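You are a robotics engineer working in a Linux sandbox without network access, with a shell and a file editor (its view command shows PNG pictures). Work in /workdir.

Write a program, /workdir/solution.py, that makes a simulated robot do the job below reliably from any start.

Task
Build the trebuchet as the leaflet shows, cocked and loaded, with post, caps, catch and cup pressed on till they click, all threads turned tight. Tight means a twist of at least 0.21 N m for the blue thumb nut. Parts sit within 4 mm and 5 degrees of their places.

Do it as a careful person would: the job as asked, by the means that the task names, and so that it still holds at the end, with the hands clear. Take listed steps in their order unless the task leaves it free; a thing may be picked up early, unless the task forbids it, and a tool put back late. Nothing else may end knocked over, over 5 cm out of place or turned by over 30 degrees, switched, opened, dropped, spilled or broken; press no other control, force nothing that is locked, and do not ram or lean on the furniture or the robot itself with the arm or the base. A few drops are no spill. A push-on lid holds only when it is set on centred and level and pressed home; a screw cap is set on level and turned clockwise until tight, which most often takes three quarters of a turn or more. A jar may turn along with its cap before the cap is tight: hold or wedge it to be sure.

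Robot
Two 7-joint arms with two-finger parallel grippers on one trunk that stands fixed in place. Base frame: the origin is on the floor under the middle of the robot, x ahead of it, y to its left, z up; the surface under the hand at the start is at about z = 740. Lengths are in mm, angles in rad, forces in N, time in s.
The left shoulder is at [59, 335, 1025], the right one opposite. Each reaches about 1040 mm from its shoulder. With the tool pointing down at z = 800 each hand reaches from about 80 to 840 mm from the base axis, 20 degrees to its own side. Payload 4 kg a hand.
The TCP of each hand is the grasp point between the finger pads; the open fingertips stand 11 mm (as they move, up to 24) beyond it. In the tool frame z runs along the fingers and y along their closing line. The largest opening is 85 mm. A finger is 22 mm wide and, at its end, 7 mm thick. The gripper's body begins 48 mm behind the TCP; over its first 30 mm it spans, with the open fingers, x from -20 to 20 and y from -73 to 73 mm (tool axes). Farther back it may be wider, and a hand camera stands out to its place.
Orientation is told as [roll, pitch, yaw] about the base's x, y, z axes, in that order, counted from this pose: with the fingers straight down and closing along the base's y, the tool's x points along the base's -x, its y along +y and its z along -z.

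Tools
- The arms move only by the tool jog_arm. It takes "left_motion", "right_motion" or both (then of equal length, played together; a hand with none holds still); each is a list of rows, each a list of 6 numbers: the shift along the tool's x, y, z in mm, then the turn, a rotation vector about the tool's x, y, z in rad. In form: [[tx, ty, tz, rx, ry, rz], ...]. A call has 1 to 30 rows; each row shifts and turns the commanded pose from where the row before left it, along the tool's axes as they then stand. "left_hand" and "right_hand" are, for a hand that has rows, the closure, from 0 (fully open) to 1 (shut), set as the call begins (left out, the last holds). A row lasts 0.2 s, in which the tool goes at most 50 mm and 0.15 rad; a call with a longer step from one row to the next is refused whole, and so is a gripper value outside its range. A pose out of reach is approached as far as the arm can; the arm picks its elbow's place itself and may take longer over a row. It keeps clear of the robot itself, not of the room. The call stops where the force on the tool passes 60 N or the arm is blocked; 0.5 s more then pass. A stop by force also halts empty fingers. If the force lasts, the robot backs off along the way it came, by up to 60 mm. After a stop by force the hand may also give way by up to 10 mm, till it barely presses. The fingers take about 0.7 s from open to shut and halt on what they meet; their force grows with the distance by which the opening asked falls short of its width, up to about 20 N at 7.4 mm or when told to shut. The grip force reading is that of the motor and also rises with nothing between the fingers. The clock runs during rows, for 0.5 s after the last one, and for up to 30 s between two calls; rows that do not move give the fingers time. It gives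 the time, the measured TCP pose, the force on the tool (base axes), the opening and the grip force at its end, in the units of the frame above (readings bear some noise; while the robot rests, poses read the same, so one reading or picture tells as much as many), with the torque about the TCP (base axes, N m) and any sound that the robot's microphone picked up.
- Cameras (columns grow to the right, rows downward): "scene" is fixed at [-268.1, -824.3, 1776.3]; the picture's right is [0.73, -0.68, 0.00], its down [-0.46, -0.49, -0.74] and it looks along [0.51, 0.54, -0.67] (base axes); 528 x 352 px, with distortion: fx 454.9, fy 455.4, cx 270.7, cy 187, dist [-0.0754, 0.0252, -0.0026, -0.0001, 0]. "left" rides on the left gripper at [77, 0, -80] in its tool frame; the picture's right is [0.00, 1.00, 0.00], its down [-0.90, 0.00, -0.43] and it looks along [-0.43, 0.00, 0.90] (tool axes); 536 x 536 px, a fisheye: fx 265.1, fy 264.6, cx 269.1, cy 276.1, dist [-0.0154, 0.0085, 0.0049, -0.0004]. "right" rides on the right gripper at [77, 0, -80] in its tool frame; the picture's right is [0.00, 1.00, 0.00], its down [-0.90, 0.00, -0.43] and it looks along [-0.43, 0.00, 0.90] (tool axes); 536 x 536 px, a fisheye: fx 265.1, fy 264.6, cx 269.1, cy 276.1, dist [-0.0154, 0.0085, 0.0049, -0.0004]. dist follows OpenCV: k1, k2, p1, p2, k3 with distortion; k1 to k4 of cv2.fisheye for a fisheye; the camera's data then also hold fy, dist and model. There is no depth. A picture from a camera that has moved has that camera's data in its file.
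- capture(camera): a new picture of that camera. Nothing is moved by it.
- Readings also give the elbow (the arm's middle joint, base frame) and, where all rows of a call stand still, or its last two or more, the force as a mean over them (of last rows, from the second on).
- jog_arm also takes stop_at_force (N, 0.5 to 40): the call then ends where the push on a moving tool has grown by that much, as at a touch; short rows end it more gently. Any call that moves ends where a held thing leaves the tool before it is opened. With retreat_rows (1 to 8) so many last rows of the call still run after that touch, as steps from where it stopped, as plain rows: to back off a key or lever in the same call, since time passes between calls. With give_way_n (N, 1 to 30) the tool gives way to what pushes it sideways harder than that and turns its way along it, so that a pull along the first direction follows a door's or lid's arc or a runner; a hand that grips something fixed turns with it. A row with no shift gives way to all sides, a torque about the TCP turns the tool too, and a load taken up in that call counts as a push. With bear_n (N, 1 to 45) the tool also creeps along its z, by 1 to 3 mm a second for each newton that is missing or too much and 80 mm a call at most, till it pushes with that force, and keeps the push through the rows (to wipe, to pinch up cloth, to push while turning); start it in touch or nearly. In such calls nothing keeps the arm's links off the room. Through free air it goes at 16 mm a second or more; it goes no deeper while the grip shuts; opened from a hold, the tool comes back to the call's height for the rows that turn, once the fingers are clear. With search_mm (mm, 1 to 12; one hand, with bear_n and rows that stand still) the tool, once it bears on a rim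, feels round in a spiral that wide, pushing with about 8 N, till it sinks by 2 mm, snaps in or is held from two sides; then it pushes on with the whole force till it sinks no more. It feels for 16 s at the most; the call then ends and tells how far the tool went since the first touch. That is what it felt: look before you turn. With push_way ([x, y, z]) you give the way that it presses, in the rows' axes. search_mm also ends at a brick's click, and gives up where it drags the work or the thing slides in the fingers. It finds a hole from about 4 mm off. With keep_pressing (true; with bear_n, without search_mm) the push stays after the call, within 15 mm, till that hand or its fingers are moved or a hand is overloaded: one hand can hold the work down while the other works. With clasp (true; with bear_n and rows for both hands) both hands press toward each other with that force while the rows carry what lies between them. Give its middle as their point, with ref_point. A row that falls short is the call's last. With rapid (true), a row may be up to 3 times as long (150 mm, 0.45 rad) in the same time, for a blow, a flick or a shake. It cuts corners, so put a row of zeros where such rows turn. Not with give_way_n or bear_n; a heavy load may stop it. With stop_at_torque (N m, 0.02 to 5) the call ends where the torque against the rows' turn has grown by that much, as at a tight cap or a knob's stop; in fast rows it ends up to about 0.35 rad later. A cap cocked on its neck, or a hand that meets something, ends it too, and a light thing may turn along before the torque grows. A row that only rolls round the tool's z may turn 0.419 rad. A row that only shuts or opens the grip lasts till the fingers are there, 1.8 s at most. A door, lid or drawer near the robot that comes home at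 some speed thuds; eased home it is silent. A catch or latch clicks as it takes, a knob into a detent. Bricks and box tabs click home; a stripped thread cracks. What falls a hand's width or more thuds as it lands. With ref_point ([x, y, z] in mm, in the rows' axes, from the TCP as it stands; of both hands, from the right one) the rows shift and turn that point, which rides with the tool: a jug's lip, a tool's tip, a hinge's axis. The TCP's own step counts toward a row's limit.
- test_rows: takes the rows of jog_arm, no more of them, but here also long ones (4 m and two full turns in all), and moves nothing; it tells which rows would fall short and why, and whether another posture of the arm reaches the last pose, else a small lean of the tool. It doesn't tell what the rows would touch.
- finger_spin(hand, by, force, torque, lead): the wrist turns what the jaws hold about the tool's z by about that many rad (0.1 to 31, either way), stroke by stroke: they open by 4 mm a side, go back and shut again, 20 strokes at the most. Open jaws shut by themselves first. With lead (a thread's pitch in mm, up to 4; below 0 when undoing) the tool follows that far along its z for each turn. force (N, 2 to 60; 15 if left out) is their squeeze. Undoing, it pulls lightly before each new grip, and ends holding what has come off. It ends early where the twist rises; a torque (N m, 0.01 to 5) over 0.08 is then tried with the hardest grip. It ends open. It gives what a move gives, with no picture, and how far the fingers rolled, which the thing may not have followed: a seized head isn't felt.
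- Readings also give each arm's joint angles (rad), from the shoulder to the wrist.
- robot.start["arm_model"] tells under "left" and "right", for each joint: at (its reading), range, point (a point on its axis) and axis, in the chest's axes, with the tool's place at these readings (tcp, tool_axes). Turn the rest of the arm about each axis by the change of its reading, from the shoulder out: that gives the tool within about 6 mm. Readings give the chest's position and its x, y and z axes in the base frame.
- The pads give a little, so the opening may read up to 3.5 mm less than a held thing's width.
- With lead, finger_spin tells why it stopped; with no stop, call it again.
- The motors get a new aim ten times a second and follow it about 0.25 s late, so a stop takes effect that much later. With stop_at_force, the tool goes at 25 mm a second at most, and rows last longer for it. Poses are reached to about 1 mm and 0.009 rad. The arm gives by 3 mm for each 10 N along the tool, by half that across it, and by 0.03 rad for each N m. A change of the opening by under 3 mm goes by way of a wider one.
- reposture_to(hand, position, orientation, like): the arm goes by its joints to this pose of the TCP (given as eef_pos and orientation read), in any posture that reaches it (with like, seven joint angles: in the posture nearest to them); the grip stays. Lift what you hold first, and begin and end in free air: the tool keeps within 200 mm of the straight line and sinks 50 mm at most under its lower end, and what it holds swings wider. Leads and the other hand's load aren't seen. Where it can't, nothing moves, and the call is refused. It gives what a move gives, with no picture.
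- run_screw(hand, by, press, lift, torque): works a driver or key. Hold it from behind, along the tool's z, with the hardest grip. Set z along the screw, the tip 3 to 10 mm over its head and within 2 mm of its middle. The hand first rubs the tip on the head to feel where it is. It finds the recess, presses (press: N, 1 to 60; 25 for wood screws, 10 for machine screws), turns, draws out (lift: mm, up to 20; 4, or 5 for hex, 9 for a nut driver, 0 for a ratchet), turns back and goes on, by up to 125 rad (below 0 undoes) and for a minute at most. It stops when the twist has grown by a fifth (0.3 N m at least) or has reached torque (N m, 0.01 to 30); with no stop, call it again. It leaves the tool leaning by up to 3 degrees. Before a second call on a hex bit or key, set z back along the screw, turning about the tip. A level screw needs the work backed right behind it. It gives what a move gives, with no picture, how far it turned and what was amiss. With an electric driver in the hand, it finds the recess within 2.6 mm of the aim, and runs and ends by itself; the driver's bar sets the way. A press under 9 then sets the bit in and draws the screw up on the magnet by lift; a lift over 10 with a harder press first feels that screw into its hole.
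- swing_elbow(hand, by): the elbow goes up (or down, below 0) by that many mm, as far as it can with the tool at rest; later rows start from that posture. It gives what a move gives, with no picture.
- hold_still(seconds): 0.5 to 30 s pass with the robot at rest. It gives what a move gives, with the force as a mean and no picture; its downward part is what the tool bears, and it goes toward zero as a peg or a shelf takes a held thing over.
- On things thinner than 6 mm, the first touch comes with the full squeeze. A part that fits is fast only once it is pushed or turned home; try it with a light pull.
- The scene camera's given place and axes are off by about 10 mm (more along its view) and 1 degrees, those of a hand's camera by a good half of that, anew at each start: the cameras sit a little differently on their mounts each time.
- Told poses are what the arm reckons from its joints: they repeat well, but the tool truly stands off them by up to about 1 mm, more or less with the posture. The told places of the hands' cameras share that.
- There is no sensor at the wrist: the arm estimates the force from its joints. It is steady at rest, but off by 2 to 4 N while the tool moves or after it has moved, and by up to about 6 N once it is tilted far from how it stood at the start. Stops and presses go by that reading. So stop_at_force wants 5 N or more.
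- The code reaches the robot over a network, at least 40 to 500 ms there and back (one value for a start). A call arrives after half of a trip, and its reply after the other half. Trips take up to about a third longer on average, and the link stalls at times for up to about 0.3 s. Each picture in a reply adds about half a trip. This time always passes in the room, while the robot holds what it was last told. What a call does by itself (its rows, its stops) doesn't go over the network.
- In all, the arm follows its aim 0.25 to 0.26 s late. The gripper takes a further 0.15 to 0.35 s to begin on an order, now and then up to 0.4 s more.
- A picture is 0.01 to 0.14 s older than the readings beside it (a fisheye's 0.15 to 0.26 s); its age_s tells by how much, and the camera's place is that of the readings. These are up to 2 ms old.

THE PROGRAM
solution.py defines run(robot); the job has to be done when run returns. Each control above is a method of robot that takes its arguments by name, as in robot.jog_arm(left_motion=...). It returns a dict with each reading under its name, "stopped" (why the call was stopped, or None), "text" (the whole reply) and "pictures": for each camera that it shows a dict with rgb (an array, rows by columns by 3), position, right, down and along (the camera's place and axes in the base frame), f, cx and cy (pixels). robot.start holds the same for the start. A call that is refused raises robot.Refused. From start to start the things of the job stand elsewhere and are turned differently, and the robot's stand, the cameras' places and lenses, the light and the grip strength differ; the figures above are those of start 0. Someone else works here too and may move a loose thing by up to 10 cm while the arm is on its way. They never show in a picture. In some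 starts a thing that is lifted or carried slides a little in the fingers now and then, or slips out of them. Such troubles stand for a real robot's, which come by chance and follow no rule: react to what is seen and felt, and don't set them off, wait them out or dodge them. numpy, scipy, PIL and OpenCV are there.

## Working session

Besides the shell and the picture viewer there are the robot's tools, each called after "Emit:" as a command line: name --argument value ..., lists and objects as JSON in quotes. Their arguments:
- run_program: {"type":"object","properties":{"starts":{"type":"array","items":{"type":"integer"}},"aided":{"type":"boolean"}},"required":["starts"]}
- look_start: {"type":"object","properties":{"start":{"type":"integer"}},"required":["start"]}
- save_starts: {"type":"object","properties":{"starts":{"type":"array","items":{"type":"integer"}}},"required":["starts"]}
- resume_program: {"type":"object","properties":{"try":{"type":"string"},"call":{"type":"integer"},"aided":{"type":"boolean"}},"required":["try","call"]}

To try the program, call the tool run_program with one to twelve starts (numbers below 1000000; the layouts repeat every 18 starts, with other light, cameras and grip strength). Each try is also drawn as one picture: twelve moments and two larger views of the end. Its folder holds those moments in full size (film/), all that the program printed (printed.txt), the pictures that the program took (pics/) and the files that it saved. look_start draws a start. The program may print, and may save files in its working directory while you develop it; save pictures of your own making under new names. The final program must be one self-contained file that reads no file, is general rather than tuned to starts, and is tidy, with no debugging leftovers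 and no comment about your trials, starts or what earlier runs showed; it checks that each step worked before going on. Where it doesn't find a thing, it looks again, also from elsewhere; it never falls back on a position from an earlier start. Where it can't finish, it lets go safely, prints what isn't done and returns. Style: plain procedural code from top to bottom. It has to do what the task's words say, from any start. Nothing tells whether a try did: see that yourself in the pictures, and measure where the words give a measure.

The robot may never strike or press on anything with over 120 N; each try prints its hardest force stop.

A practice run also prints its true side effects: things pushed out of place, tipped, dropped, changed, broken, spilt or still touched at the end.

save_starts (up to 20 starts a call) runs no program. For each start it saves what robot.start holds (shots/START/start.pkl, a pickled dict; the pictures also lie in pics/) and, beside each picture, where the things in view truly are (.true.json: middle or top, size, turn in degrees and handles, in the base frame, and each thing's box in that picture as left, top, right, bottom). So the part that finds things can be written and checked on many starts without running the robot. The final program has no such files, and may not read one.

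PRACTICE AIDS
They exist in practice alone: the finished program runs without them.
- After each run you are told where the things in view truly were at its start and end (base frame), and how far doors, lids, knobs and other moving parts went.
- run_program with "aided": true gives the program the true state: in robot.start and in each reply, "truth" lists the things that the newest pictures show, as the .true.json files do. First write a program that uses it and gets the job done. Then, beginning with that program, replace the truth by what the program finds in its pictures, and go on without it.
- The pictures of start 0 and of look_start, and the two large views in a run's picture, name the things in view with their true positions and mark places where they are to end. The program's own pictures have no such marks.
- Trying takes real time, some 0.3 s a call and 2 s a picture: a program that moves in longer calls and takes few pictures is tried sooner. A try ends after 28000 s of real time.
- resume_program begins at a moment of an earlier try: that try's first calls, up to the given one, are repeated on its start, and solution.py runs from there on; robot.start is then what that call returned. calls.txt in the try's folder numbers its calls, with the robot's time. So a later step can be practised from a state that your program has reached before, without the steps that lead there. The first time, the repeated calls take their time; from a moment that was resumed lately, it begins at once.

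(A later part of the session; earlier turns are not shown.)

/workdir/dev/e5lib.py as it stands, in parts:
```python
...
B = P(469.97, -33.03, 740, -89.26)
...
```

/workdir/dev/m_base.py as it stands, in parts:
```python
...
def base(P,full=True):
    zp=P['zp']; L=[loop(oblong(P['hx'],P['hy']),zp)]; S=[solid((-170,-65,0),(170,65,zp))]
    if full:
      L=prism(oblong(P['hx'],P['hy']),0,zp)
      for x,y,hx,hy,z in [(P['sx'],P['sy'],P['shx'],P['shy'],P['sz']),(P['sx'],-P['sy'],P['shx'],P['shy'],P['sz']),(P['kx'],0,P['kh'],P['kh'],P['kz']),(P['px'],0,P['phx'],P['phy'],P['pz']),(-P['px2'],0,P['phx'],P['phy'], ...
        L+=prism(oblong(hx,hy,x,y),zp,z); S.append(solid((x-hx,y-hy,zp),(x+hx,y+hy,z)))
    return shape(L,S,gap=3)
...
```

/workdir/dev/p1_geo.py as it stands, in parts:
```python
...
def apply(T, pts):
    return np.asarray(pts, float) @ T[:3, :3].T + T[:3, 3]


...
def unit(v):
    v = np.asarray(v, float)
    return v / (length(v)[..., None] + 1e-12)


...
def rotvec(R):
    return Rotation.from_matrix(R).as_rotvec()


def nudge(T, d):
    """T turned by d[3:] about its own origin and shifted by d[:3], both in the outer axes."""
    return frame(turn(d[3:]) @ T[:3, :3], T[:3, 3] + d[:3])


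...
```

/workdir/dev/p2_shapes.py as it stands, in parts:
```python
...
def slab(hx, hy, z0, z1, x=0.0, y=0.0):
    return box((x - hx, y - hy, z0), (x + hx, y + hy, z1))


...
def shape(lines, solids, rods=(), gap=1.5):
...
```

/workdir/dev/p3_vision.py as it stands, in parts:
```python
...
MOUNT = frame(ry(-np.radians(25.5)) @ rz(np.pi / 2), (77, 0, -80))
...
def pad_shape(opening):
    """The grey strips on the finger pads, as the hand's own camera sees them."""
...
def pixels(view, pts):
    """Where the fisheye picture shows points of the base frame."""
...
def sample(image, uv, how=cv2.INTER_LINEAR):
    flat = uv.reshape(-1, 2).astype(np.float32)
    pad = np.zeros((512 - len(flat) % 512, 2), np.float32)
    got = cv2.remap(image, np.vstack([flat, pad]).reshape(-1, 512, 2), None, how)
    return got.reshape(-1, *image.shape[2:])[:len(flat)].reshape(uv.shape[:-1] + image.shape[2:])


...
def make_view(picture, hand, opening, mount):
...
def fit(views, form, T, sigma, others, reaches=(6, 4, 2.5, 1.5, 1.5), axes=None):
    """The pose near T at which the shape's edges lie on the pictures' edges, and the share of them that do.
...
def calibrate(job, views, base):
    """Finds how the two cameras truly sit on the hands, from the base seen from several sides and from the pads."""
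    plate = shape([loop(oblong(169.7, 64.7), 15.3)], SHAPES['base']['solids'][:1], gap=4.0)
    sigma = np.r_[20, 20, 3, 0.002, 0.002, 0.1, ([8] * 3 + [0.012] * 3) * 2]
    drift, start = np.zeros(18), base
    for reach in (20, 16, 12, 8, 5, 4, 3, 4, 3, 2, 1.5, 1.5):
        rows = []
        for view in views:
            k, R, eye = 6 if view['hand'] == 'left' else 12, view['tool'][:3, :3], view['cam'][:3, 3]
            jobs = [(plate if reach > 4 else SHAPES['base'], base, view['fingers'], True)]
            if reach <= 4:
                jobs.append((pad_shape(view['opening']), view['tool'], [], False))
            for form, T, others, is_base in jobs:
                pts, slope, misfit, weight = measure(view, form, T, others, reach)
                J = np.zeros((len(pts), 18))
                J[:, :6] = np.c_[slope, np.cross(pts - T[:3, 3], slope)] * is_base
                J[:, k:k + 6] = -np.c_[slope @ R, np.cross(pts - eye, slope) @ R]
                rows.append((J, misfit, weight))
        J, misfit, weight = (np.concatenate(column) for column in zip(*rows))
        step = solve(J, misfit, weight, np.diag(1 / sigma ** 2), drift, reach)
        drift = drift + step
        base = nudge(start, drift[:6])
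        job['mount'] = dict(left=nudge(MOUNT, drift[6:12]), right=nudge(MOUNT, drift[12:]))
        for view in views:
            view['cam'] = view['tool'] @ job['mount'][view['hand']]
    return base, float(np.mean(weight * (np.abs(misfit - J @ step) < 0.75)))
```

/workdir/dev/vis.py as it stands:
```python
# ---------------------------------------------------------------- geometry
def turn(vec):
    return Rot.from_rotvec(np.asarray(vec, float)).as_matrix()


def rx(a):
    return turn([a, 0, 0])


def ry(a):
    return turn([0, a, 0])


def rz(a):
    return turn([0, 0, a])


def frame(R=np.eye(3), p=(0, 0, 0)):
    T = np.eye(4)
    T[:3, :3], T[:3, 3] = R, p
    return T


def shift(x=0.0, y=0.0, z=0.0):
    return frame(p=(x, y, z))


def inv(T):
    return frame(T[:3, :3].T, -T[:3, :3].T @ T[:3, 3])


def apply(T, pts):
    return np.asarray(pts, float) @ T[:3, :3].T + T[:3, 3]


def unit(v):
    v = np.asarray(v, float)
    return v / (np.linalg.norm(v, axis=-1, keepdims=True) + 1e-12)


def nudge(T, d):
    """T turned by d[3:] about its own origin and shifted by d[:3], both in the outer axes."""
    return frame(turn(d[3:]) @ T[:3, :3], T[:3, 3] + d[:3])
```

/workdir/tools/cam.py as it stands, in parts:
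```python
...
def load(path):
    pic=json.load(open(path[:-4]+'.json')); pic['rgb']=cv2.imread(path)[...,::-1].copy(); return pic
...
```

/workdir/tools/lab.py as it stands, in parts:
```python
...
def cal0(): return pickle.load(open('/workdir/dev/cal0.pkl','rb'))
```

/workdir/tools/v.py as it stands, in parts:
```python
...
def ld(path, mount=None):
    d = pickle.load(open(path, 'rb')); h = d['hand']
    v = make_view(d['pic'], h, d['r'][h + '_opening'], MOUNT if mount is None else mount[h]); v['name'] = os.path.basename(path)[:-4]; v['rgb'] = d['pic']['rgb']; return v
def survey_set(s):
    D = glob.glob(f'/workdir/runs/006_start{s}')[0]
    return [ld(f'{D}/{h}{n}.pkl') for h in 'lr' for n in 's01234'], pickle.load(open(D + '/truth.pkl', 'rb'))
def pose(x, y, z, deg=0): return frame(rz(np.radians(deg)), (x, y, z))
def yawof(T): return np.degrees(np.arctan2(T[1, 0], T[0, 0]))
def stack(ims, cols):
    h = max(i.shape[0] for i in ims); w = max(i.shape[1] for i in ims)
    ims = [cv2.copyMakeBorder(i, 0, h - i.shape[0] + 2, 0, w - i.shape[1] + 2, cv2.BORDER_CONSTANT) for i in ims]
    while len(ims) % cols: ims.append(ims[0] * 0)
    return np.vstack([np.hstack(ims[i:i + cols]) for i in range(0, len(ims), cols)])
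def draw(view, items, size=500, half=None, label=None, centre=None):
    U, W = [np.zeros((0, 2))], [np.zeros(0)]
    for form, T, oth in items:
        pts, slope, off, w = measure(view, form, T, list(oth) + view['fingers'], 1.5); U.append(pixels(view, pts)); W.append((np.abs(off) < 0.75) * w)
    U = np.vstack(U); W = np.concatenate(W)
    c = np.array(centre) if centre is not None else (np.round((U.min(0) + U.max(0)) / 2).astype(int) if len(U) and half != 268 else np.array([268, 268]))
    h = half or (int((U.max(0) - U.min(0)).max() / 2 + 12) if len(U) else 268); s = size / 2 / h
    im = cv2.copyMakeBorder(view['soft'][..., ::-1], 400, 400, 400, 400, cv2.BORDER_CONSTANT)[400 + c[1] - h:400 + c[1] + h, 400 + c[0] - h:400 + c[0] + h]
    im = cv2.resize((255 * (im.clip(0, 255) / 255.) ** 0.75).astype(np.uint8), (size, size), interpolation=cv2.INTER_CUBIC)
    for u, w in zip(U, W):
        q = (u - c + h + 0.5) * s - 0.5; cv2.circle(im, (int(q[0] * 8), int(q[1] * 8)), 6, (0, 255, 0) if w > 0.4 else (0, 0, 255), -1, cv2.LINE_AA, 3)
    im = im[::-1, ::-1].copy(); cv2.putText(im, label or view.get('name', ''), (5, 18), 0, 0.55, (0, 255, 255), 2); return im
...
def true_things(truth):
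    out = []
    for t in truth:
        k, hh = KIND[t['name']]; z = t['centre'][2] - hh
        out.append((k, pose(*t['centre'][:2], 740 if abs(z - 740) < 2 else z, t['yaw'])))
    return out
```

View /workdir/tmp/a.png

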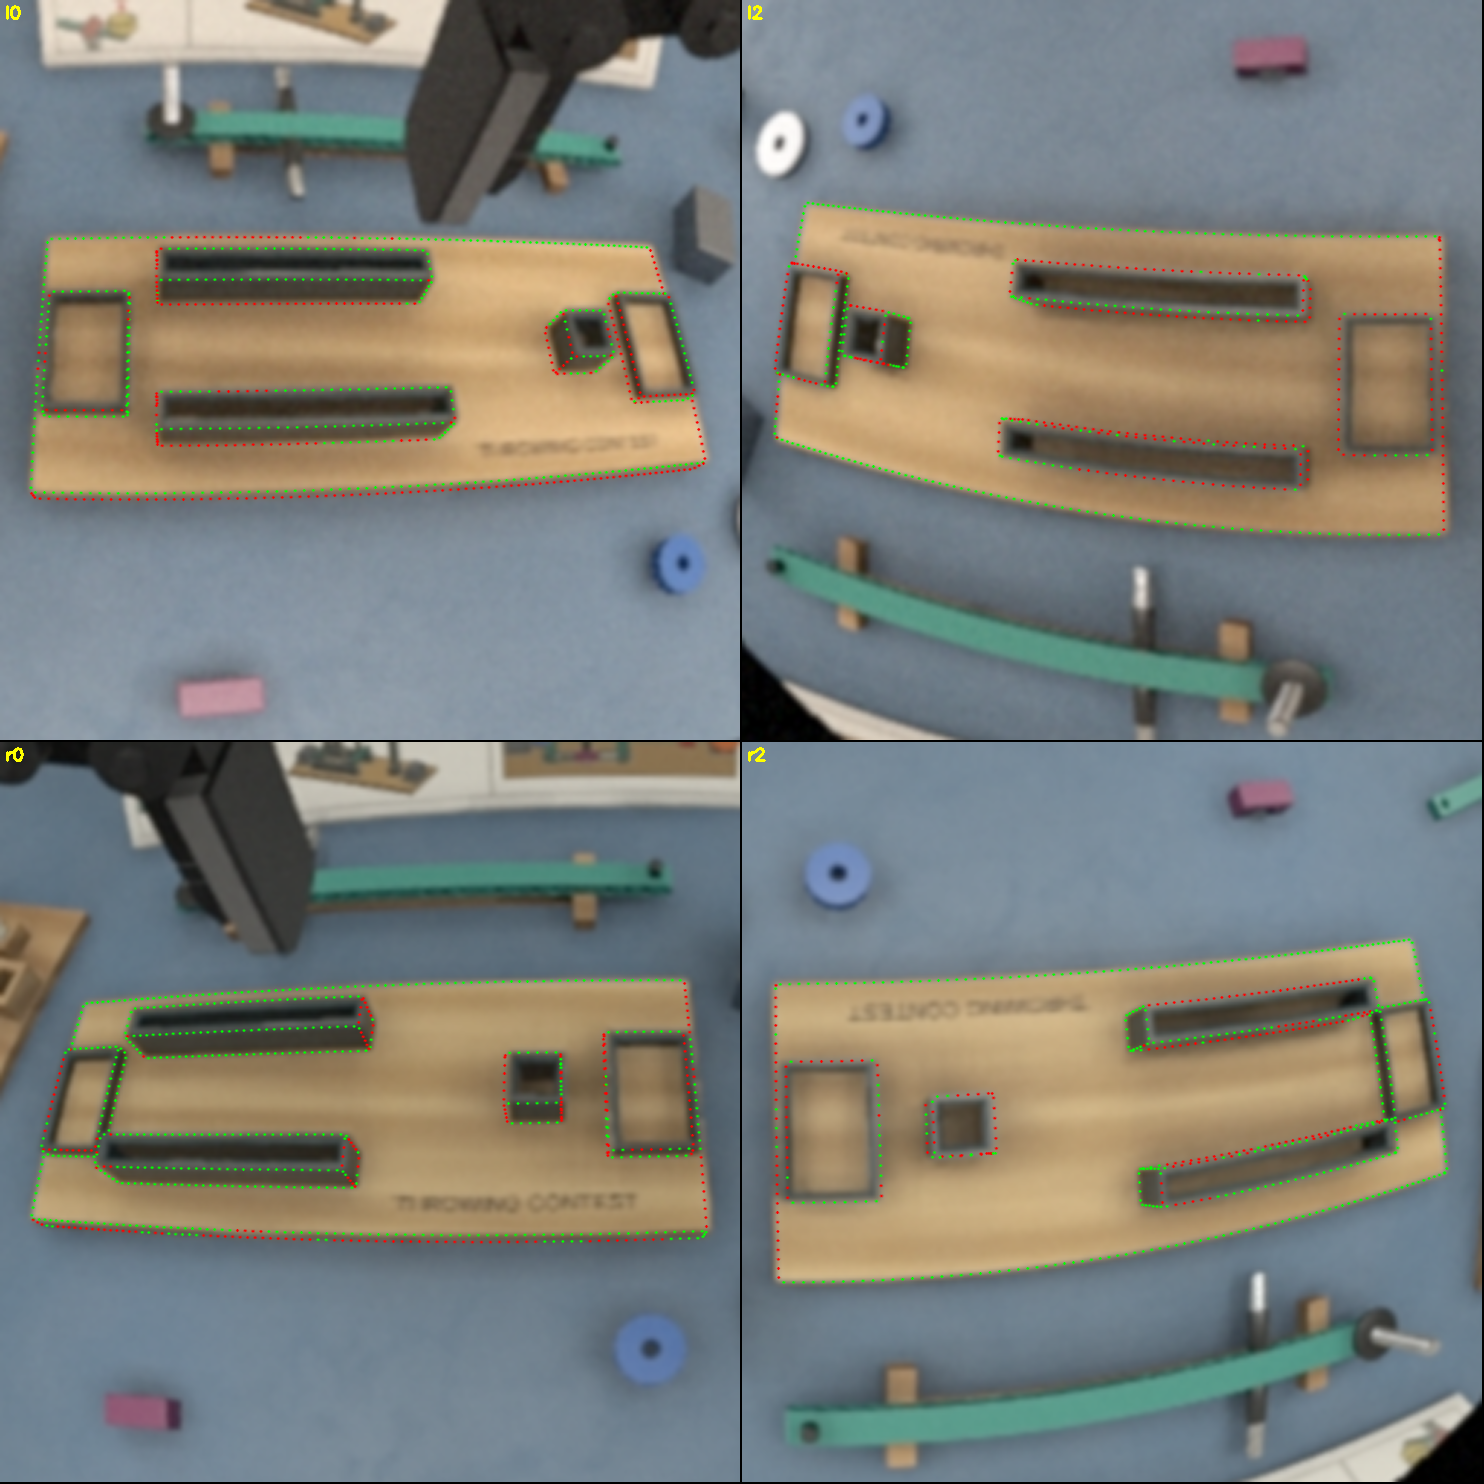

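```bash
cd /workdir; cat > tmp/t.py <<'E'
exec(open('/workdir/tools/v.py').read())
import json
for s in range(4):
    d = json.load(open(glob.glob(f'shots/{s}/pics/*scene.json')[0])); print({k: d[k] for k in ('f','fy','cx','cy','dist')})
# edge profiles across the plate's far edge / leaflet edge in raw values
for s in (18, 24, 33):
    V, truth = survey_set(s); B = [T for k, T in true_things(truth) if k == 'base'][0]
    job = {}; base, q = calibrate(job, V, B)
    for v in (V[3], V[9]):
        img = v['rgb'].astype(np.float32)
        for y in (64.7, -64.7):
            P = apply(base, [(x, y, 15.3) for x in np.arange(-100, 100, 1.0)]); uv = pixels(v, P); n = unit(pixels(v, P + base[:3, 1] * np.sign(y)) - uv)
            t = unit(pixels(v, P + base[:3, 0]) - uv); n = unit(n - t * (n * t).sum(1)[:, None])
            ss = np.arange(-6, 6.1, 1.0)
            pr = sample(img, uv[:, None] + ss[None, :, None] * n[:, None], cv2.INTER_CUBIC).mean(0)
            print(s, v['name'], y, 'R', pr[:, 0].round(0).astype(int), 'B', pr[:, 2].round(0).astype(int))
E
python3 tmp/t.py
```

```text
{'f': 454.9, 'fy': 455.4, 'cx': 270.7, 'cy': 187.0, 'dist': [-0.0754, 0.0252, -0.0026, -0.0001, 0]}
{'f': 357.3, 'fy': 357.7, 'cx': 270.7, 'cy': 187.0, 'dist': [-0.0754, 0.0252, -0.0026, -0.0001, 0]}
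{'f': 362.3, 'fy': 362.7, 'cx': 270.7, 'cy': 187.0, 'dist': [-0.0754, 0.0252, -0.0026, -0.0001, 0]}
{'f': 324.7, 'fy': 325.0, 'cx': 270.7, 'cy': 187.0, 'dist': [-0.0754, 0.0252, -0.0026, -0.0001, 0]}
18 l2 64.7 R [155 158 162 167 172 169 139  91  68  68  71  74  76] B [73 74 76 80 85 92 85 70 72 83 90 95 98]
18 l2 -64.7 R [157 160 162 164 165 154 123  94  85  85  86  87  88] B [ 80  81  82  84  91  96  92  89  95 100 102 103 105]
18 r2 64.7 R [161 164 168 171 174 164 119  78  69  70  73  76  78] B [ 82  84  86  89  95 101  85  76  87  96 101 104 108]
18 r2 -64.7 R [158 161 164 168 172 168 139 101  87  86  87  87  89] B [ 85  86  88  91  97 106 103  96 103 111 113 115 117]
24 l2 64.7 R [179 181 185 188 191 180 133  91  82  84  86  90  92] B [101 102 105 108 115 120 105  97 110 121 126 131 135]
24 l2 -64.7 R [176 178 181 182 177 149 111  96  95  95  96  98  98] B [105 106 108 113 121 121 116 123 131 134 136 137 139]
24 r2 64.7 R [175 178 181 184 187 179 122  82  80  81  83  86  88] B [ 91  93  94  97 104 113  91  86 103 110 115 118 122]
24 r2 -64.7 R [171 172 175 177 180 180 157 111  92  90  91  92  93] B [ 93  93  95  97 101 110 112 101 107 116 119 120 122]
33 l2 64.7 R [188 190 193 196 198 190 157 112  88  86  89  92  95] B [ 93  94  96  99 104 109 102  91  95 107 114 120 124]
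33 l2 -64.7 R [189 193 195 198 198 189 161 127 108 105 105 106 107] B [ 99 101 103 105 110 117 118 116 121 128 130 131 132]
33 r2 64.7 R [217 219 221 224 223 206 167 124 104 103 106 110 113] B [110 111 114 118 123 125 117 110 117 129 137 143 147]
33 r2 -64.7 R [211 214 217 219 218 205 176 143 126 123 123 123 124] B [112 114 116 120 127 132 133 133 139 146 148 149 151]
```

```bash
cd /workdir; sed -i 's/sigma = np.r_\[20, 20, 3, 0.002, 0.002, 0.1,/sigma = np.r_[20, 20, 0.01, 1e-5, 1e-5, 0.1,/' dev/p3_vision.py; cat > tmp/t.py <<'E'
exec(open('/workdir/tools/v.py').read())
ims = []
for s in (18, 23, 24, 29, 32, 33):
    V, truth = survey_set(s); B = [T for k, T in true_things(truth) if k == 'base'][0]
    job = {}
    base, q = calibrate(job, V, nudge(B, np.array([6, -5, 0, 0, 0, 0.03])))
    print(s, 'q', round(q, 2), base[:3, 3] - B[:3, 3], round(yawof(base) - yawof(B), 2), *[np.r_[job['mount'][h][:3, 3] - MOUNT[:3, 3], np.degrees(rotvec(job['mount'][h][:3, :3] @ MOUNT[:3, :3].T))] for h in ('left', 'right')])
    for v in (V[2], V[8]):
        ims.append(draw(v, [(pad_shape(v['opening']), v['tool'], [])], size=500, half=130)[120:380])
    if s in (18, 24):
      for v in V:
        T, q = fit([v], SHAPES['base'], base, [3, 3, 3, .01, .01, .01], [], (3, 2, 1.5, 1.5))
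        print('    ', v['name'], round(q, 2), (T[:3, 3] - base[:3, 3]), np.degrees(rotvec(T[:3, :3] @ base[:3, :3].T)))
cv2.imwrite('tmp/a.png', stack(ims, 3))
E
sed -i "s/measure(view, form, T, list(oth) + view\['fingers'\], 1.5)/measure(view, form, T, list(oth) + (view['fingers'] if len(form['solids']) > 1 or form['radius'] > 3 else []), 1.5)/" tools/v.py; python3 tmp/t.py
```

```text
18 q 0.71 [-0.42  0.12 -0.  ] -0.28 [-2.7  -3.24 -9.8   0.18  0.32 -0.4 ] [ 2.27 -0.85 -4.58  0.49  0.16  0.66]
     ls 0.88 [-0.01  0.34 -0.76] [-0.27 -0.91  0.1 ]
     l0 0.78 [-0.31 -0.43  2.47] [-0.11 -0.44  0.15]
     l1 0.79 [0.51 0.97 0.78] [ 0.05 -0.74  0.05]
     l2 0.7 [1.03 2.48 1.19] [0.03 0.45 0.26]
     l3 0.85 [-0.59  0.33  0.48] [-0.22  1.15  0.15]
     l4 0.87 [ 0.31 -0.52 -1.07] [-0.27 -0.82  0.16]
     rs 0.82 [ 0.47  0.16 -1.09] [ 0.32 -1.16 -0.06]
     r0 0.82 [-0.12 -1.49  0.5 ] [ 0.23 -0.21  0.09]
     r1 0.79 [ 0.04 -0.49 -0.59] [-0.17 -0.02 -0.21]
     r2 0.74 [-0.01 -0.6  -0.2 ] [ 0.14  0.7  -0.14]
     r3 0.74 [-0.38 -0.3   0.56] [0.22 0.93 0.11]
     r4 0.77 [-0.04  1.78 -0.15] [ 0.49 -1.13  0.22]
23 q 0.7 [ 0.33 -0.59 -0.  ] 0.47 [-4.29  4.17 -8.39  0.04  0.1   0.14] [ 8.36  1.77  2.17  0.32 -0.39  0.16]
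24 q 0.57 [-0.26  0.45  0.  ] 0.17 [-0.86  6.59 -3.72  0.83 -0.42  0.29] [-0.3   2.46 -2.54 -0.12 -0.62  0.23]
     ls 0.78 [-0.87 -0.38  0.17] [-0.94 -0.84 -0.23]
     l0 0.85 [0.86 0.19 1.57] [-0.97 -0.58 -0.18]
     l1 0.79 [ 0.26  0.42 -0.93] [-0.05 -1.19  0.04]
     l2 0.66 [ 0.16 -3.03 -2.18] [ 0.27  0.41 -0.16]
     l3 0.8 [-0.48 -2.98 -4.35] [0.07 0.53 0.08]
     l4 0.82 [-3.28 -1.84 -0.4 ] [-0.85 -1.16 -0.38]
     rs 0.88 [-0.98 -1.78  0.97] [ 0.06 -0.31 -0.04]
     r0 0.86 [-0.    0.41  1.45] [ 0.12 -0.38 -0.06]
     r1 0.86 [-2.35 -0.1   1.1 ] [-0.2   0.18 -0.03]
     r2 0.77 [-0.76 -0.34  0.98] [ 0.26  0.86 -0.12]
     r3 0.78 [1.84 0.88 1.35] [ 0.17  0.64 -0.31]
     r4 0.76 [ 0.15  0.69 -0.47] [ 0.23 -0.52 -0.  ]
29 q 0.69 [-0.11  0.87  0.  ] -0.09 [ 3.98 10.42 -6.06  0.05  0.41 -0.52] [-6.03 -7.66 10.92  0.05 -0.2  -0.83]
32 q 0.72 [-0.38  0.88  0.  ] -0.41 [-10.06  -1.6    5.95   0.16  -0.04   0.04] [-2.77  6.78 -2.48 -0.53 -0.55  0.24]
33 q 0.7 [-0.02 -0.18  0.  ] -0.34 [-0.89 -1.95 -4.31  0.19 -0.2   0.3 ] [-1.53 -4.92  0.26 -0.21 -0.   -0.78]
```

View /workdir/tmp/a.png

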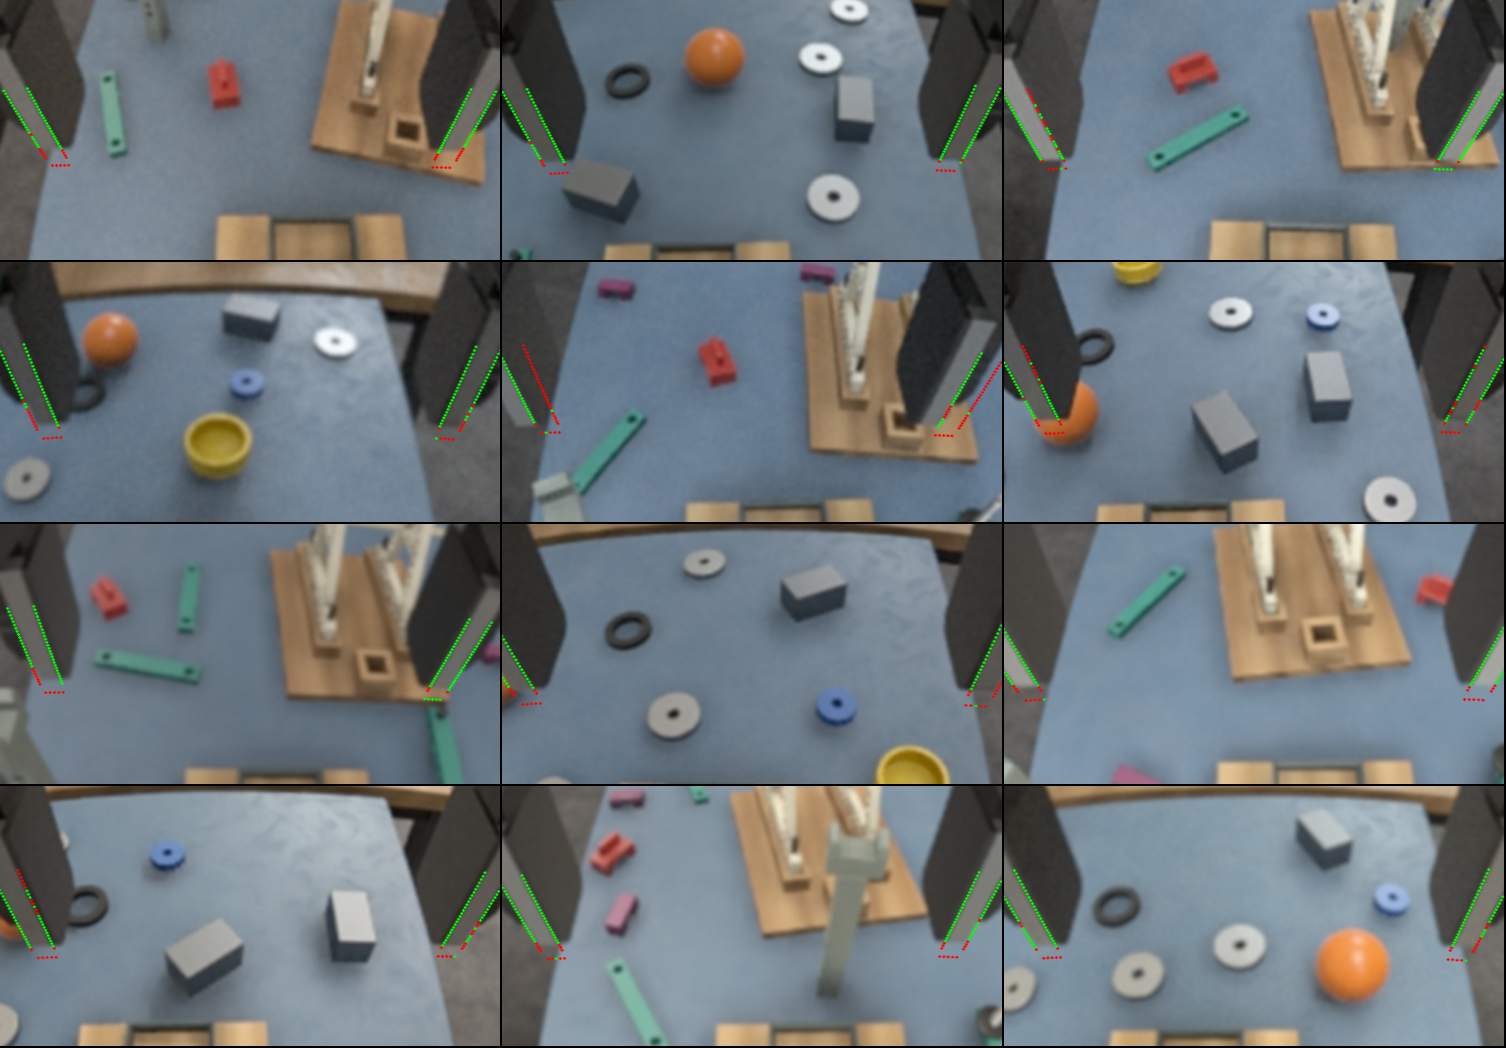

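```bash
cd /workdir; cat dev/m_fing.py; ls runs/005_start0 runs/003_start0; cat tools/lab.py | head -60; python3 -c "
import pickle,numpy as np; np.set_printoptions(precision=3,suppress=True); print(pickle.load(open('dev/cal0.pkl','rb')))"
```

```text
import sys; sys.path.insert(0,'/workdir/tools')
import lab
from lab import *
C=cal0(); D5='/workdir/runs/005_start0'; D3='/workdir/runs/003_start0'
import os
def G(n): return getview(n,D3 if os.path.exists(f'{D3}/{n}.pkl') else D5)
def pads(P,w):
    tip=P['tip']-44+np.sqrt(57.5**2-(w/2-5.7)**2); L=[];S=[]
    for s in (-1,1):
        y0,y1=s*(w/2+P['in']),s*(w/2+P['out']); x=P['x']; z0=tip-30
        L+=[np.array([(x,y0,z0),(x,y0,tip),(x,y1,tip),(x,y1,z0)]),np.array([(x,y0,tip),(-x,y0,tip),(-x,y0,z0)])]
        S+=[solid((-x,y0,z0-7),(x,y1,tip))]
    return shape(L,S,gap=1)
lab.fingers=lambda v,c:[]
for grp in ('lg0 lg25 lg50 lg75 lg90','lb0 lb1 lb2 lb3 lb4 lb5','rb0 rb1 rb2 rb3 rb4 rb5 rb6 rb7'):
    V=[G(n) for n in grp.split()]; k=grp[0]
    P=dict(C,tip=11,x=11,out=7.5); P['in']=0; P['f']=0
    def make(P): return [(v,mount(P,v['hand']),pads(P,v['opening']),np.eye(4),[]) for v in V]
    print([round(C[k+a],2) for a in 'xyzabc'])
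    P=dimfit(make,P,{k+a:1 for a in 'xyz'},reaches=(5,4,3,2,2),verbose=True)
    P=dimfit(make,P,{**{k+a:1 for a in 'xyz'},'in':1,'out':1,'x':1},reaches=(3,2,2,1.5))
    if grp[1]=='g': o=overlay(make(P),half=140,scale=2.7,centre=(269,350)); o=[o[0],o[2],o[4]]
    elif k=='r': o+=overlay(make(P),half=140,scale=2.7,centre=(269,350))[1:2]
cv2.imwrite('/workdir/tmp/a.png',stack([i[80:560] for i in o],2))
runs/003_start0:
calls.txt
film
film.png
lb0.pkl
lb1.pkl
lb2.pkl
lb3.pkl
lb4.pkl
lb5.pkl
lc0.pkl
lc1.pkl
lf0.pkl
lf1.pkl
lf2.pkl
lf3.pkl
lf4.pkl
lp0.pkl
lp1.pkl
lp2.pkl
lp3.pkl
lt0.pkl
pics
printed.txt
ra0.pkl
ra1.pkl
ra2.pkl
ra3.pkl
ra4.pkl
ra5.pkl
rb0.pkl
rb1.pkl
rb10.pkl
rb2.pkl
rb3.pkl
rb4.pkl
rb5.pkl
rb6.pkl
rb7.pkl
rb8.pkl
rb9.pkl
rc0.pkl
rc1.pkl
rk0.pkl
rk1.pkl
rn0.pkl
rn1.pkl
solution.py

runs/005_start0:
calls.txt
film
film.png
lc2.pkl
lcap.pkl
lcatch.pkl
lf5.pkl
lf6.pkl
lg0.pkl
lg100.pkl
lg25.pkl
lg50.pkl
lg75.pkl
lg90.pkl
lp4.pkl
lp5.pkl
pics
printed.txt
rc2.pkl
rc3.pkl
rcap0.pkl
rcap1.pkl
rcatch0.pkl
rcatch1.pkl
rh0.pkl
rh1.pkl
rh2.pkl
rh3.pkl
rh4.pkl
rh5.pkl
rq0.pkl
solution.py
import sys; sys.path.insert(0,'/workdir/tools')
from grid import *
from scipy.spatial.transform import Rotation as Rot
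np.set_printoptions(precision=2,suppress=True,linewidth=170)
exec(open('/workdir/dev/vis.py').read())
_a=np.radians(25.5)
MOUNT=frame(np.c_[[0,1,0],[-np.cos(_a),0,-np.sin(_a)],[-np.sin(_a),0,np.cos(_a)]],(77,0,-80))
exec(open('/workdir/dev/fit.py').read())
def getview(n,D='/workdir/runs/003_start0',hand=None):
    d=pickle.load(open(f'{D}/{n}.pkl','rb')); h=hand or d.get('hand') or ('right' if n[0]=='r' else 'left')
    v=make_view(d['pic'],h,d['r'][h+'_opening']); v['name']=n; v['pic']=d['pic']; return v
def fingers(view,cam):
    w=view['opening']/2; tip=-33+np.sqrt(57.5**2-(w-5.7)**2)
    o=[solid((-40,-45,-140),(40,45,-60))]
    for s in (-1,1):
        o+=[solid((-13,s*(w-2),tip-40),(13,s*(w+10),tip+2)),solid((-16,s*(w-1),tip-60),(16,s*(w+26),tip-10)),solid((-22,s*5,-85),(22,s*(w+36),tip-38))]
    return placed(o,cam@inv(MOUNT))
def dimfit(make,P,free,reaches=(8,5,3,2,1.5,1.5,1.2),verbose=True,sig=0.5):
    """make(P)-> list of (view,cam,form,T,others); free: {name: sigma}"""
    P=dict(P); P0=dict(P); names=list(free); sg=np.array([free[n] for n in names])
    for reach in reaches:
        items=make(P); meas=[]
        for view,cam,form,T,oth in items:
            ok,pts,uv,nr=seen_edges(view,cam,form,T,list(oth)+fingers(view,cam))
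            if ok.sum()==0: meas.append((ok,uv[ok],nr[ok],np.zeros(0),np.zeros(0),apply(inv(T),cam[:3,3]))); continue
            off,w=find_edges(view,uv[ok],nr[ok],reach); meas.append((ok,uv[ok],nr[ok],off,w,apply(inv(T),cam[:3,3])))
        r=np.concatenate([m[3] for m in meas]); w=np.concatenate([m[4] for m in meas]); J=[]
        for n in names:
            for eps in (1e-4,-1e-4):
                try:
                    Q=dict(P); Q[n]+=eps
                    J.append(np.concatenate([((pixels(v,apply(inv(c)@T,outline(f,m[5])[0][m[0]]))-m[1])*m[2]).sum(1) for (v,c,f,T,_),m in zip(make(Q),meas)])/eps); break
                except IndexError: pass
        J=np.array(J).T; x0=np.array([P[n]-P0[n] for n in names]); d=np.zeros(len(names))
        for k in range(6):
            e=r-J@d; ww=w/(1+(e/(max(0.35,reach/4) if k else reach))**2)/sig**2
            H=J.T@(J*ww[:,None])+np.diag(1/sg**2); d=np.linalg.solve(H,J.T@(ww*r)-x0/sg**2)
        for n,v in zip(names,d): P[n]+=v
    e=r-J@d
    if verbose:
        print('n',len(r),'mad',np.median(np.abs(e[w>0.5])),'inl',np.mean((np.abs(e)<0.7)*w))
        sd=np.sqrt(np.diag(np.linalg.inv(H))); print(', '.join(f'{n}={P[n]:.2f}' for n,s in zip(names,sd) if n[0]!='_'))
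    return P
def overlay(items,half=None,scale=3,centre=None):
    out=[]
    byv={}
    for it in items: byv.setdefault(id(it[0]),[]).append(it)
    for its in byv.values():
        view=its[0][0]; U=[];W=[]
        for _,cam,form,T,oth in its:
            ok,pts,uv,nr=seen_edges(view,cam,form,T,list(oth)+fingers(view,cam))
            if ok.sum():
                off,w=find_edges(view,uv[ok],nr[ok],1.5); U.append(uv[ok]); W.append((np.abs(off)<0.7)*w)
        if not U: continue
        U=np.vstack(U);W=np.concatenate(W)
        c=np.round((U.min(0)+U.max(0))/2).astype(int) if centre is None else np.array(centre); h=half or int((U.max(0)-U.min(0)).max()/2+8)
        s=scale if half else scale*100/h
        im=cv2.copyMakeBorder(view['rgb'][...,::-1],400,400,400,400,cv2.BORDER_CONSTANT)[400+c[1]-h:400+c[1]+h,400+c[0]-h:400+c[0]+h]
        im=cv2.resize((255*(im/255.)**0.75).astype(np.uint8),None,fx=s,fy=s,interpolation=cv2.INTER_CUBIC)
        for u,w in zip(U,W):
{'zp': np.float64(15.760485588101854), 'hx': np.float64(169.69834053337627), 'hy': np.float64(64.71910830604365), 'sx': np.float64(-50.067412805094435), 'sy': np.float64(34.96824384190207), 'shx': np.float64(64.24989562600688), 'shy': np.float64(8.165953336124435), 'sz': np.float64(39.553591536970046), 'kx': np.float64(95.00544534686485), 'kh': np.float64(12.263272808407093), 'kz': np.float64(37.338294862819914), 'px': np.float64(146.269716668002), 'px2': np.float64(146.36265097953728), 'phx': np.float64(18.714003161070615), 'phy': np.float64(29.520550369754734), 'pz': np.float64(24.63710019858293), 'bx': np.float64(469.9673291190268), 'by': np.float64(-33.03091482030524), 'bz': np.float64(739.7945640971824), 'yaw': np.float64(-89.25875014279266), 'f': np.float64(-0.75046995457697), 'rx': np.float64(-5.60296015633824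), 'ry': np.float64(-5.9725261768838225), 'rz': np.float64(6.7135748110980185), 'ra': np.float64(-0.3189181853639106), 'rb': np.float64(-0.0650112159367762), 'rc': np.float64(0.1644630812405502), 'lx': np.float64(4.049749787254183), 'ly': np.float64(-2.5330119054993188), 'lz': np.float64(-6.241670318188672), 'la': np.float64(-0.16714060565011835), 'lb': np.float64(-0.8129001499682607), 'lc': np.float64(-0.4206957698853277), '_rb0x': np.float64(0.28777891345653833), '_rb0y': np.float64(0.12078751486824085), '_rb0z': np.float64(-0.039575869430021754), '_rb0a': np.float64(0.02083553791981509), '_rb0b': np.float64(-0.027936146274030918), '_rb0c': np.float64(0.006042022495847206), '_rb1x': np.float64(0.032831838329178), '_rb1y': np.float64(0.07021601806293792), '_rb1z': np.float64(-0.10401295430958098), '_rb1a': np.float64(0.00668163480379055), '_rb1b': np.float64(-0.00541800720835108), '_rb1c': np.float64(-0.0097556607756397), '_rb2x': np.float64(0.07436604335638164), '_rb2y': np.float64(0.13850885212919758), '_rb2z': np.float64(0.08588415568437979), '_rb2a': np.float64(0.022063143336378405), '_rb2b': np.float64(-0.020271742800013346), '_rb2c': np.float64(0.024477308630127363), '_rb3x': np.float64(0.08079697150431356), '_rb3y': np.float64(0.08193111001198287), '_rb3z': np.float64(0.16162319004287568), '_rb3a': np.float64(0.020081923197169338), '_rb3b': np.float64(-0.016897458960758636), '_rb3c': np.float64(-0.0052109603748014145), '_rb4x': np.float64(-0.28610057715556464), '_rb4y': np.float64(0.03017474447907765), '_rb4z': np.float64(0.07474665551831867), '_rb4a': np.float64(0.0053472425191920525), '_rb4b': np.float64(0.04235485075437084), '_rb4c': np.float64(-0.022337770641255635), '_rb5x': np.float64(-0.20986691160374465), '_rb5y': np.float64(0.012664441609284205), '_rb5z':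 np.float64(0.019042675323932796), '_rb5a': np.float64(-0.005282637100478877), '_rb5b': np.float64(0.029333011636367163), '_rb5c': np.float64(-0.011305962025732334), '_rb6x': np.float64(-0.3913422105217468), '_rb6y': np.float64(0.09357090759429486), '_rb6z': np.float64(0.1498751491481598), '_rb6a': np.float64(0.01964253425413256), '_rb6b': np.float64(0.03266085355452084), '_rb6c': np.float64(-0.004257038579486953), '_rb7x': np.float64(-0.0816930657908876), '_rb7y': np.float64(0.15019795573488745), '_rb7z': np.float64(-0.04313171658339665), '_rb7a': np.float64(0.00852879146102291), '_rb7b': np.float64(0.011718462589318622), '_rb7c': np.float64(-0.012731504225099315), '_rb8x': np.float64(-0.1766888745792989), '_rb8y': np.float64(-0.0375979807647618), '_rb8z': np.float64(-0.3115479527932997), '_rb8a': np.float64(-0.026881664418251013), '_rb8b': np.float64(0.02812200497002488), '_rb8c': np.float64(0.016795750909690897), '_rb9x': np.float64(0.0049637078152908725), '_rb9y': np.float64(0.06497928798633788), '_rb9z': np.float64(0.002828397632894825), '_rb9a': np.float64(-0.02218186347645403), '_rb9b': np.float64(-0.009871795289726064), '_rb9c': np.float64(0.03343734384148172), '_rb10x': np.float64(-0.11400693357962892), '_rb10y': np.float64(0.025837688761821728), '_rb10z': np.float64(-0.08287370622405686), '_rb10a': np.float64(-0.022135754901902668), '_rb10b': np.float64(0.017979743049103148), '_rb10c': np.float64(-0.024991084351112827), '_lb0x': np.float64(0.3202659040390482), '_lb0y': np.float64(-0.0785924694759326), '_lb0z': np.float64(0.04036588339775961), '_lb0a': np.float64(-0.02511840005206319), '_lb0b': np.float64(-0.05129236517626217), '_lb0c': np.float64(0.004985096107001241), '_lb1x': np.float64(0.22652458594866545), '_lb1y': np.float64(-0.02021857162483615), '_lb1z':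 np.float64(0.0030514285714595304), '_lb1a': np.float64(-0.005302649115060831), '_lb1b': np.float64(-0.03430121180150123), '_lb1c': np.float64(-0.010688337486234043), '_lb2x': np.float64(0.039825827328565586), '_lb2y': np.float64(-0.1010693619379882), '_lb2z': np.float64(0.04148966547439577), '_lb2a': np.float64(-0.016952811068323987), '_lb2b': np.float64(-0.009147356394416106), '_lb2c': np.float64(0.010045729563207558), '_lb3x': np.float64(0.06678448955818066), '_lb3y': np.float64(-0.2601140336905942), '_lb3z': np.float64(0.05637316089783549), '_lb3a': np.float64(-0.041633955646646105), '_lb3b': np.float64(-0.01414130291617372), '_lb3c': np.float64(0.02342665345309377), '_lb4x': np.float64(0.150293969617793), '_lb4y': np.float64(-0.2254653754217286), '_lb4z': np.float64(0.016949726577296965), '_lb4a': np.float64(-0.04782902002953543), '_lb4b': np.float64(-0.028308423367309304), '_lb4c': np.float64(-0.005046258048985216), '_lb5x': np.float64(-0.02525242566720409), '_lb5y': np.float64(-0.06634295243518996), '_lb5z': np.float64(-0.06903352418046627), '_lb5a': np.float64(-0.0170251300094294), '_lb5b': np.float64(-0.008208899915117822), '_lb5c': np.float64(-0.03012844829921058)}
```

```bash
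cd /workdir; python3 dev/m_fing.py; sed -n 60,90p tools/lab.py; cat > tmp/t.py <<'E'
exec(open('/workdir/tools/v.py').read())
pad0 = pad_shape
for use in (0, 1):
  pad_shape = pad0 if use else (lambda w: shape([np.array([(0, 0, -500), (0, 0, -505.)])], [slab(1, 1, -50, -48)]))
  V = [ld(f'runs/003_start0/{n}.pkl') if 0 else None for n in []]
  def ld3(n):
    d = pickle.load(open(f'runs/003_start0/{n}.pkl', 'rb')); h = 'left' if n[0] == 'l' else 'right'
    v = make_view(d['pic'], h, d['r'][h + '_opening'], MOUNT); v['name'] = n; return v
  V = [ld3(f'lb{i}') for i in range(6)] + [ld3(f'rb{i}') for i in range(11)]
  job = {}; B = pose(469.97, -33.03, 740, -89.26)
  base, q = calibrate(job, V, B)
  print(0, 'q', round(q, 2), base[:3, 3] - B[:3, 3], round(yawof(base) - yawof(B), 2), *[np.r_[job['mount'][h][:3, 3] - MOUNT[:3, 3], np.degrees(rotvec(job['mount'][h][:3, :3] @ MOUNT[:3, :3].T))] for h in ('left', 'right')])
  for s in (18, 23, 24, 29, 32, 33):
    V, truth = survey_set(s); B = [T for k, T in true_things(truth) if k == 'base'][0]
    job = {}
    base, q = calibrate(job, V, nudge(B, np.array([6, -5, 0, 0, 0, 0.03])))
    print(s, 'q', round(q, 2), base[:3, 3] - B[:3, 3], round(yawof(base) - yawof(B), 2), *[np.r_[job['mount'][h][:3, 3] - MOUNT[:3, 3], np.degrees(rotvec(job['mount'][h][:3, :3] @ MOUNT[:3, :3].T))] for h in ('left', 'right')])
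E
python3 tmp/t.py
```

```text
[np.float64(4.05), np.float64(-2.53), np.float64(-6.24), np.float64(-0.17), np.float64(-0.81), np.float64(-0.42)]
n 1190 mad 0.5594774002407104 inl 0.48673684134866424
lx=6.07, ly=-2.51, lz=-5.12
n 1180 mad 0.25360441964994646 inl 0.6677709332026944
lx=4.95, ly=-2.60, lz=-4.32, in=0.06, out=6.95, x=10.57
[np.float64(4.05), np.float64(-2.53), np.float64(-6.24), np.float64(-0.17), np.float64(-0.81), np.float64(-0.42)]
n 1428 mad 0.42686752474731093 inl 0.46326023993106064
lx=4.68, ly=-2.57, lz=-5.60
n 1428 mad 0.0980122963642095 inl 0.7915539427110356
lx=4.15, ly=-2.55, lz=-6.67, in=0.48, out=5.52, x=12.19
[np.float64(-5.6), np.float64(-5.97), np.float64(6.71), np.float64(-0.32), np.float64(-0.07), np.float64(0.16)]
n 1904 mad 0.39158361703562755 inl 0.4731984400429989
rx=-5.50, ry=-6.26, rz=6.47
n 1872 mad 0.15193765641214327 inl 0.6890102968024624
rx=-5.40, ry=-6.28, rz=6.21, in=0.12, out=6.82, x=10.89
        for u,w in zip(U,W):
            q=((u-c+h+0.5)*s-0.5); cv2.circle(im,(int(q[0]*8),int(q[1]*8)),7,(0,255,0) if w>0.4 else (0,0,255),-1,cv2.LINE_AA,3)
        im=im[::-1,::-1].copy(); cv2.putText(im,view.get('name',''),(5,18),0,0.6,(0,255,255),2); out.append(im)
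    return out
def mount(P,h):
    k=h[0]; return nudge(MOUNT,np.array([P[k+'x'],P[k+'y'],P[k+'z'],*np.radians([P[k+'a'],P[k+'b'],P[k+'c']])]))
def camof(P,v):
    c=v['tool']@mount(P,v['hand']); n='_'+v['name']
    if n+'x' in P: c=nudge(c,np.array([P[n+'x'],P[n+'y'],P[n+'z'],*np.radians([P[n+'a'],P[n+'b'],P[n+'c']])]))
    return c
def calpic(v,P):
    c=camof(P,v); p=dict(v['pic']); p.update(position=c[:3,3],right=c[:3,0],down=c[:3,1],along=c[:3,2],f=v['f']+P.get('f',0),fy=v['fy']+P.get('f',0)); return p
def cal0(): return pickle.load(open('/workdir/dev/cal0.pkl','rb'))
0 q 0.8 [-0.03 -0.04  0.01] -0.04 [ 4.43 -3.17 -6.86 -0.28 -0.84 -0.42] [-4.79 -6.51  6.68 -0.44 -0.28  0.15]
18 q 0.69 [-0.49  0.33 -0.  ] -0.25 [-2.99 -2.25 -9.17  0.3   0.36 -0.4 ] [ 2.92 -0.31 -4.48  0.55  0.06  0.63]
23 q 0.71 [ 0.2  -0.62 -0.  ] 0.45 [-4.09  5.06 -8.21  0.15  0.08  0.16] [ 6.8   2.63  2.34  0.44 -0.17  0.19]
24 q 0.61 [-0.09  0.67  0.  ] 0.11 [ 1.22  4.11 -3.61  0.45 -0.73  0.28] [-0.38  6.51 -3.04  0.26 -0.58  0.33]
29 q 0.71 [-0.14  0.69  0.  ] -0.08 [ 1.56 12.32 -6.15  0.32  0.8  -0.52] [-7.5  -5.99 10.78  0.29  0.02 -0.8 ]
32 q 0.71 [-0.34  0.94  0.  ] -0.38 [-10.66  -1.61   5.95   0.16   0.05   0.02] [-1.86  7.03 -2.45 -0.49 -0.68  0.22]
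33 q 0.69 [-0.   -0.23  0.  ] -0.36 [-1.72 -1.95 -4.4   0.2  -0.08  0.29] [-3.1  -4.25  0.19 -0.12  0.24 -0.75]
0 q 0.79 [ 0.   -0.05 -0.  ] -0.03 [ 4.78 -2.56 -6.73 -0.15 -0.93 -0.38] [-5.16 -6.44  6.61 -0.42 -0.19  0.15]
18 q 0.71 [-0.42  0.12 -0.  ] -0.28 [-2.7  -3.24 -9.8   0.18  0.32 -0.4 ] [ 2.27 -0.85 -4.58  0.49  0.16  0.66]
23 q 0.7 [ 0.33 -0.59 -0.  ] 0.47 [-4.29  4.17 -8.39  0.04  0.1   0.14] [ 8.36  1.77  2.17  0.32 -0.39  0.16]
24 q 0.57 [-0.26  0.45  0.  ] 0.17 [-0.86  6.59 -3.72  0.83 -0.42  0.29] [-0.3   2.46 -2.54 -0.12 -0.62  0.23]
29 q 0.69 [-0.11  0.87  0.  ] -0.09 [ 3.98 10.42 -6.06  0.05  0.41 -0.52] [-6.03 -7.66 10.92  0.05 -0.2  -0.83]
32 q 0.72 [-0.38  0.88  0.  ] -0.41 [-10.06  -1.6    5.95   0.16  -0.04   0.04] [-2.77  6.78 -2.48 -0.53 -0.55  0.24]
33 q 0.7 [-0.02 -0.18  0.  ] -0.34 [-0.89 -1.95 -4.31  0.19 -0.2   0.3 ] [-1.53 -4.92  0.26 -0.21 -0.   -0.78]
```

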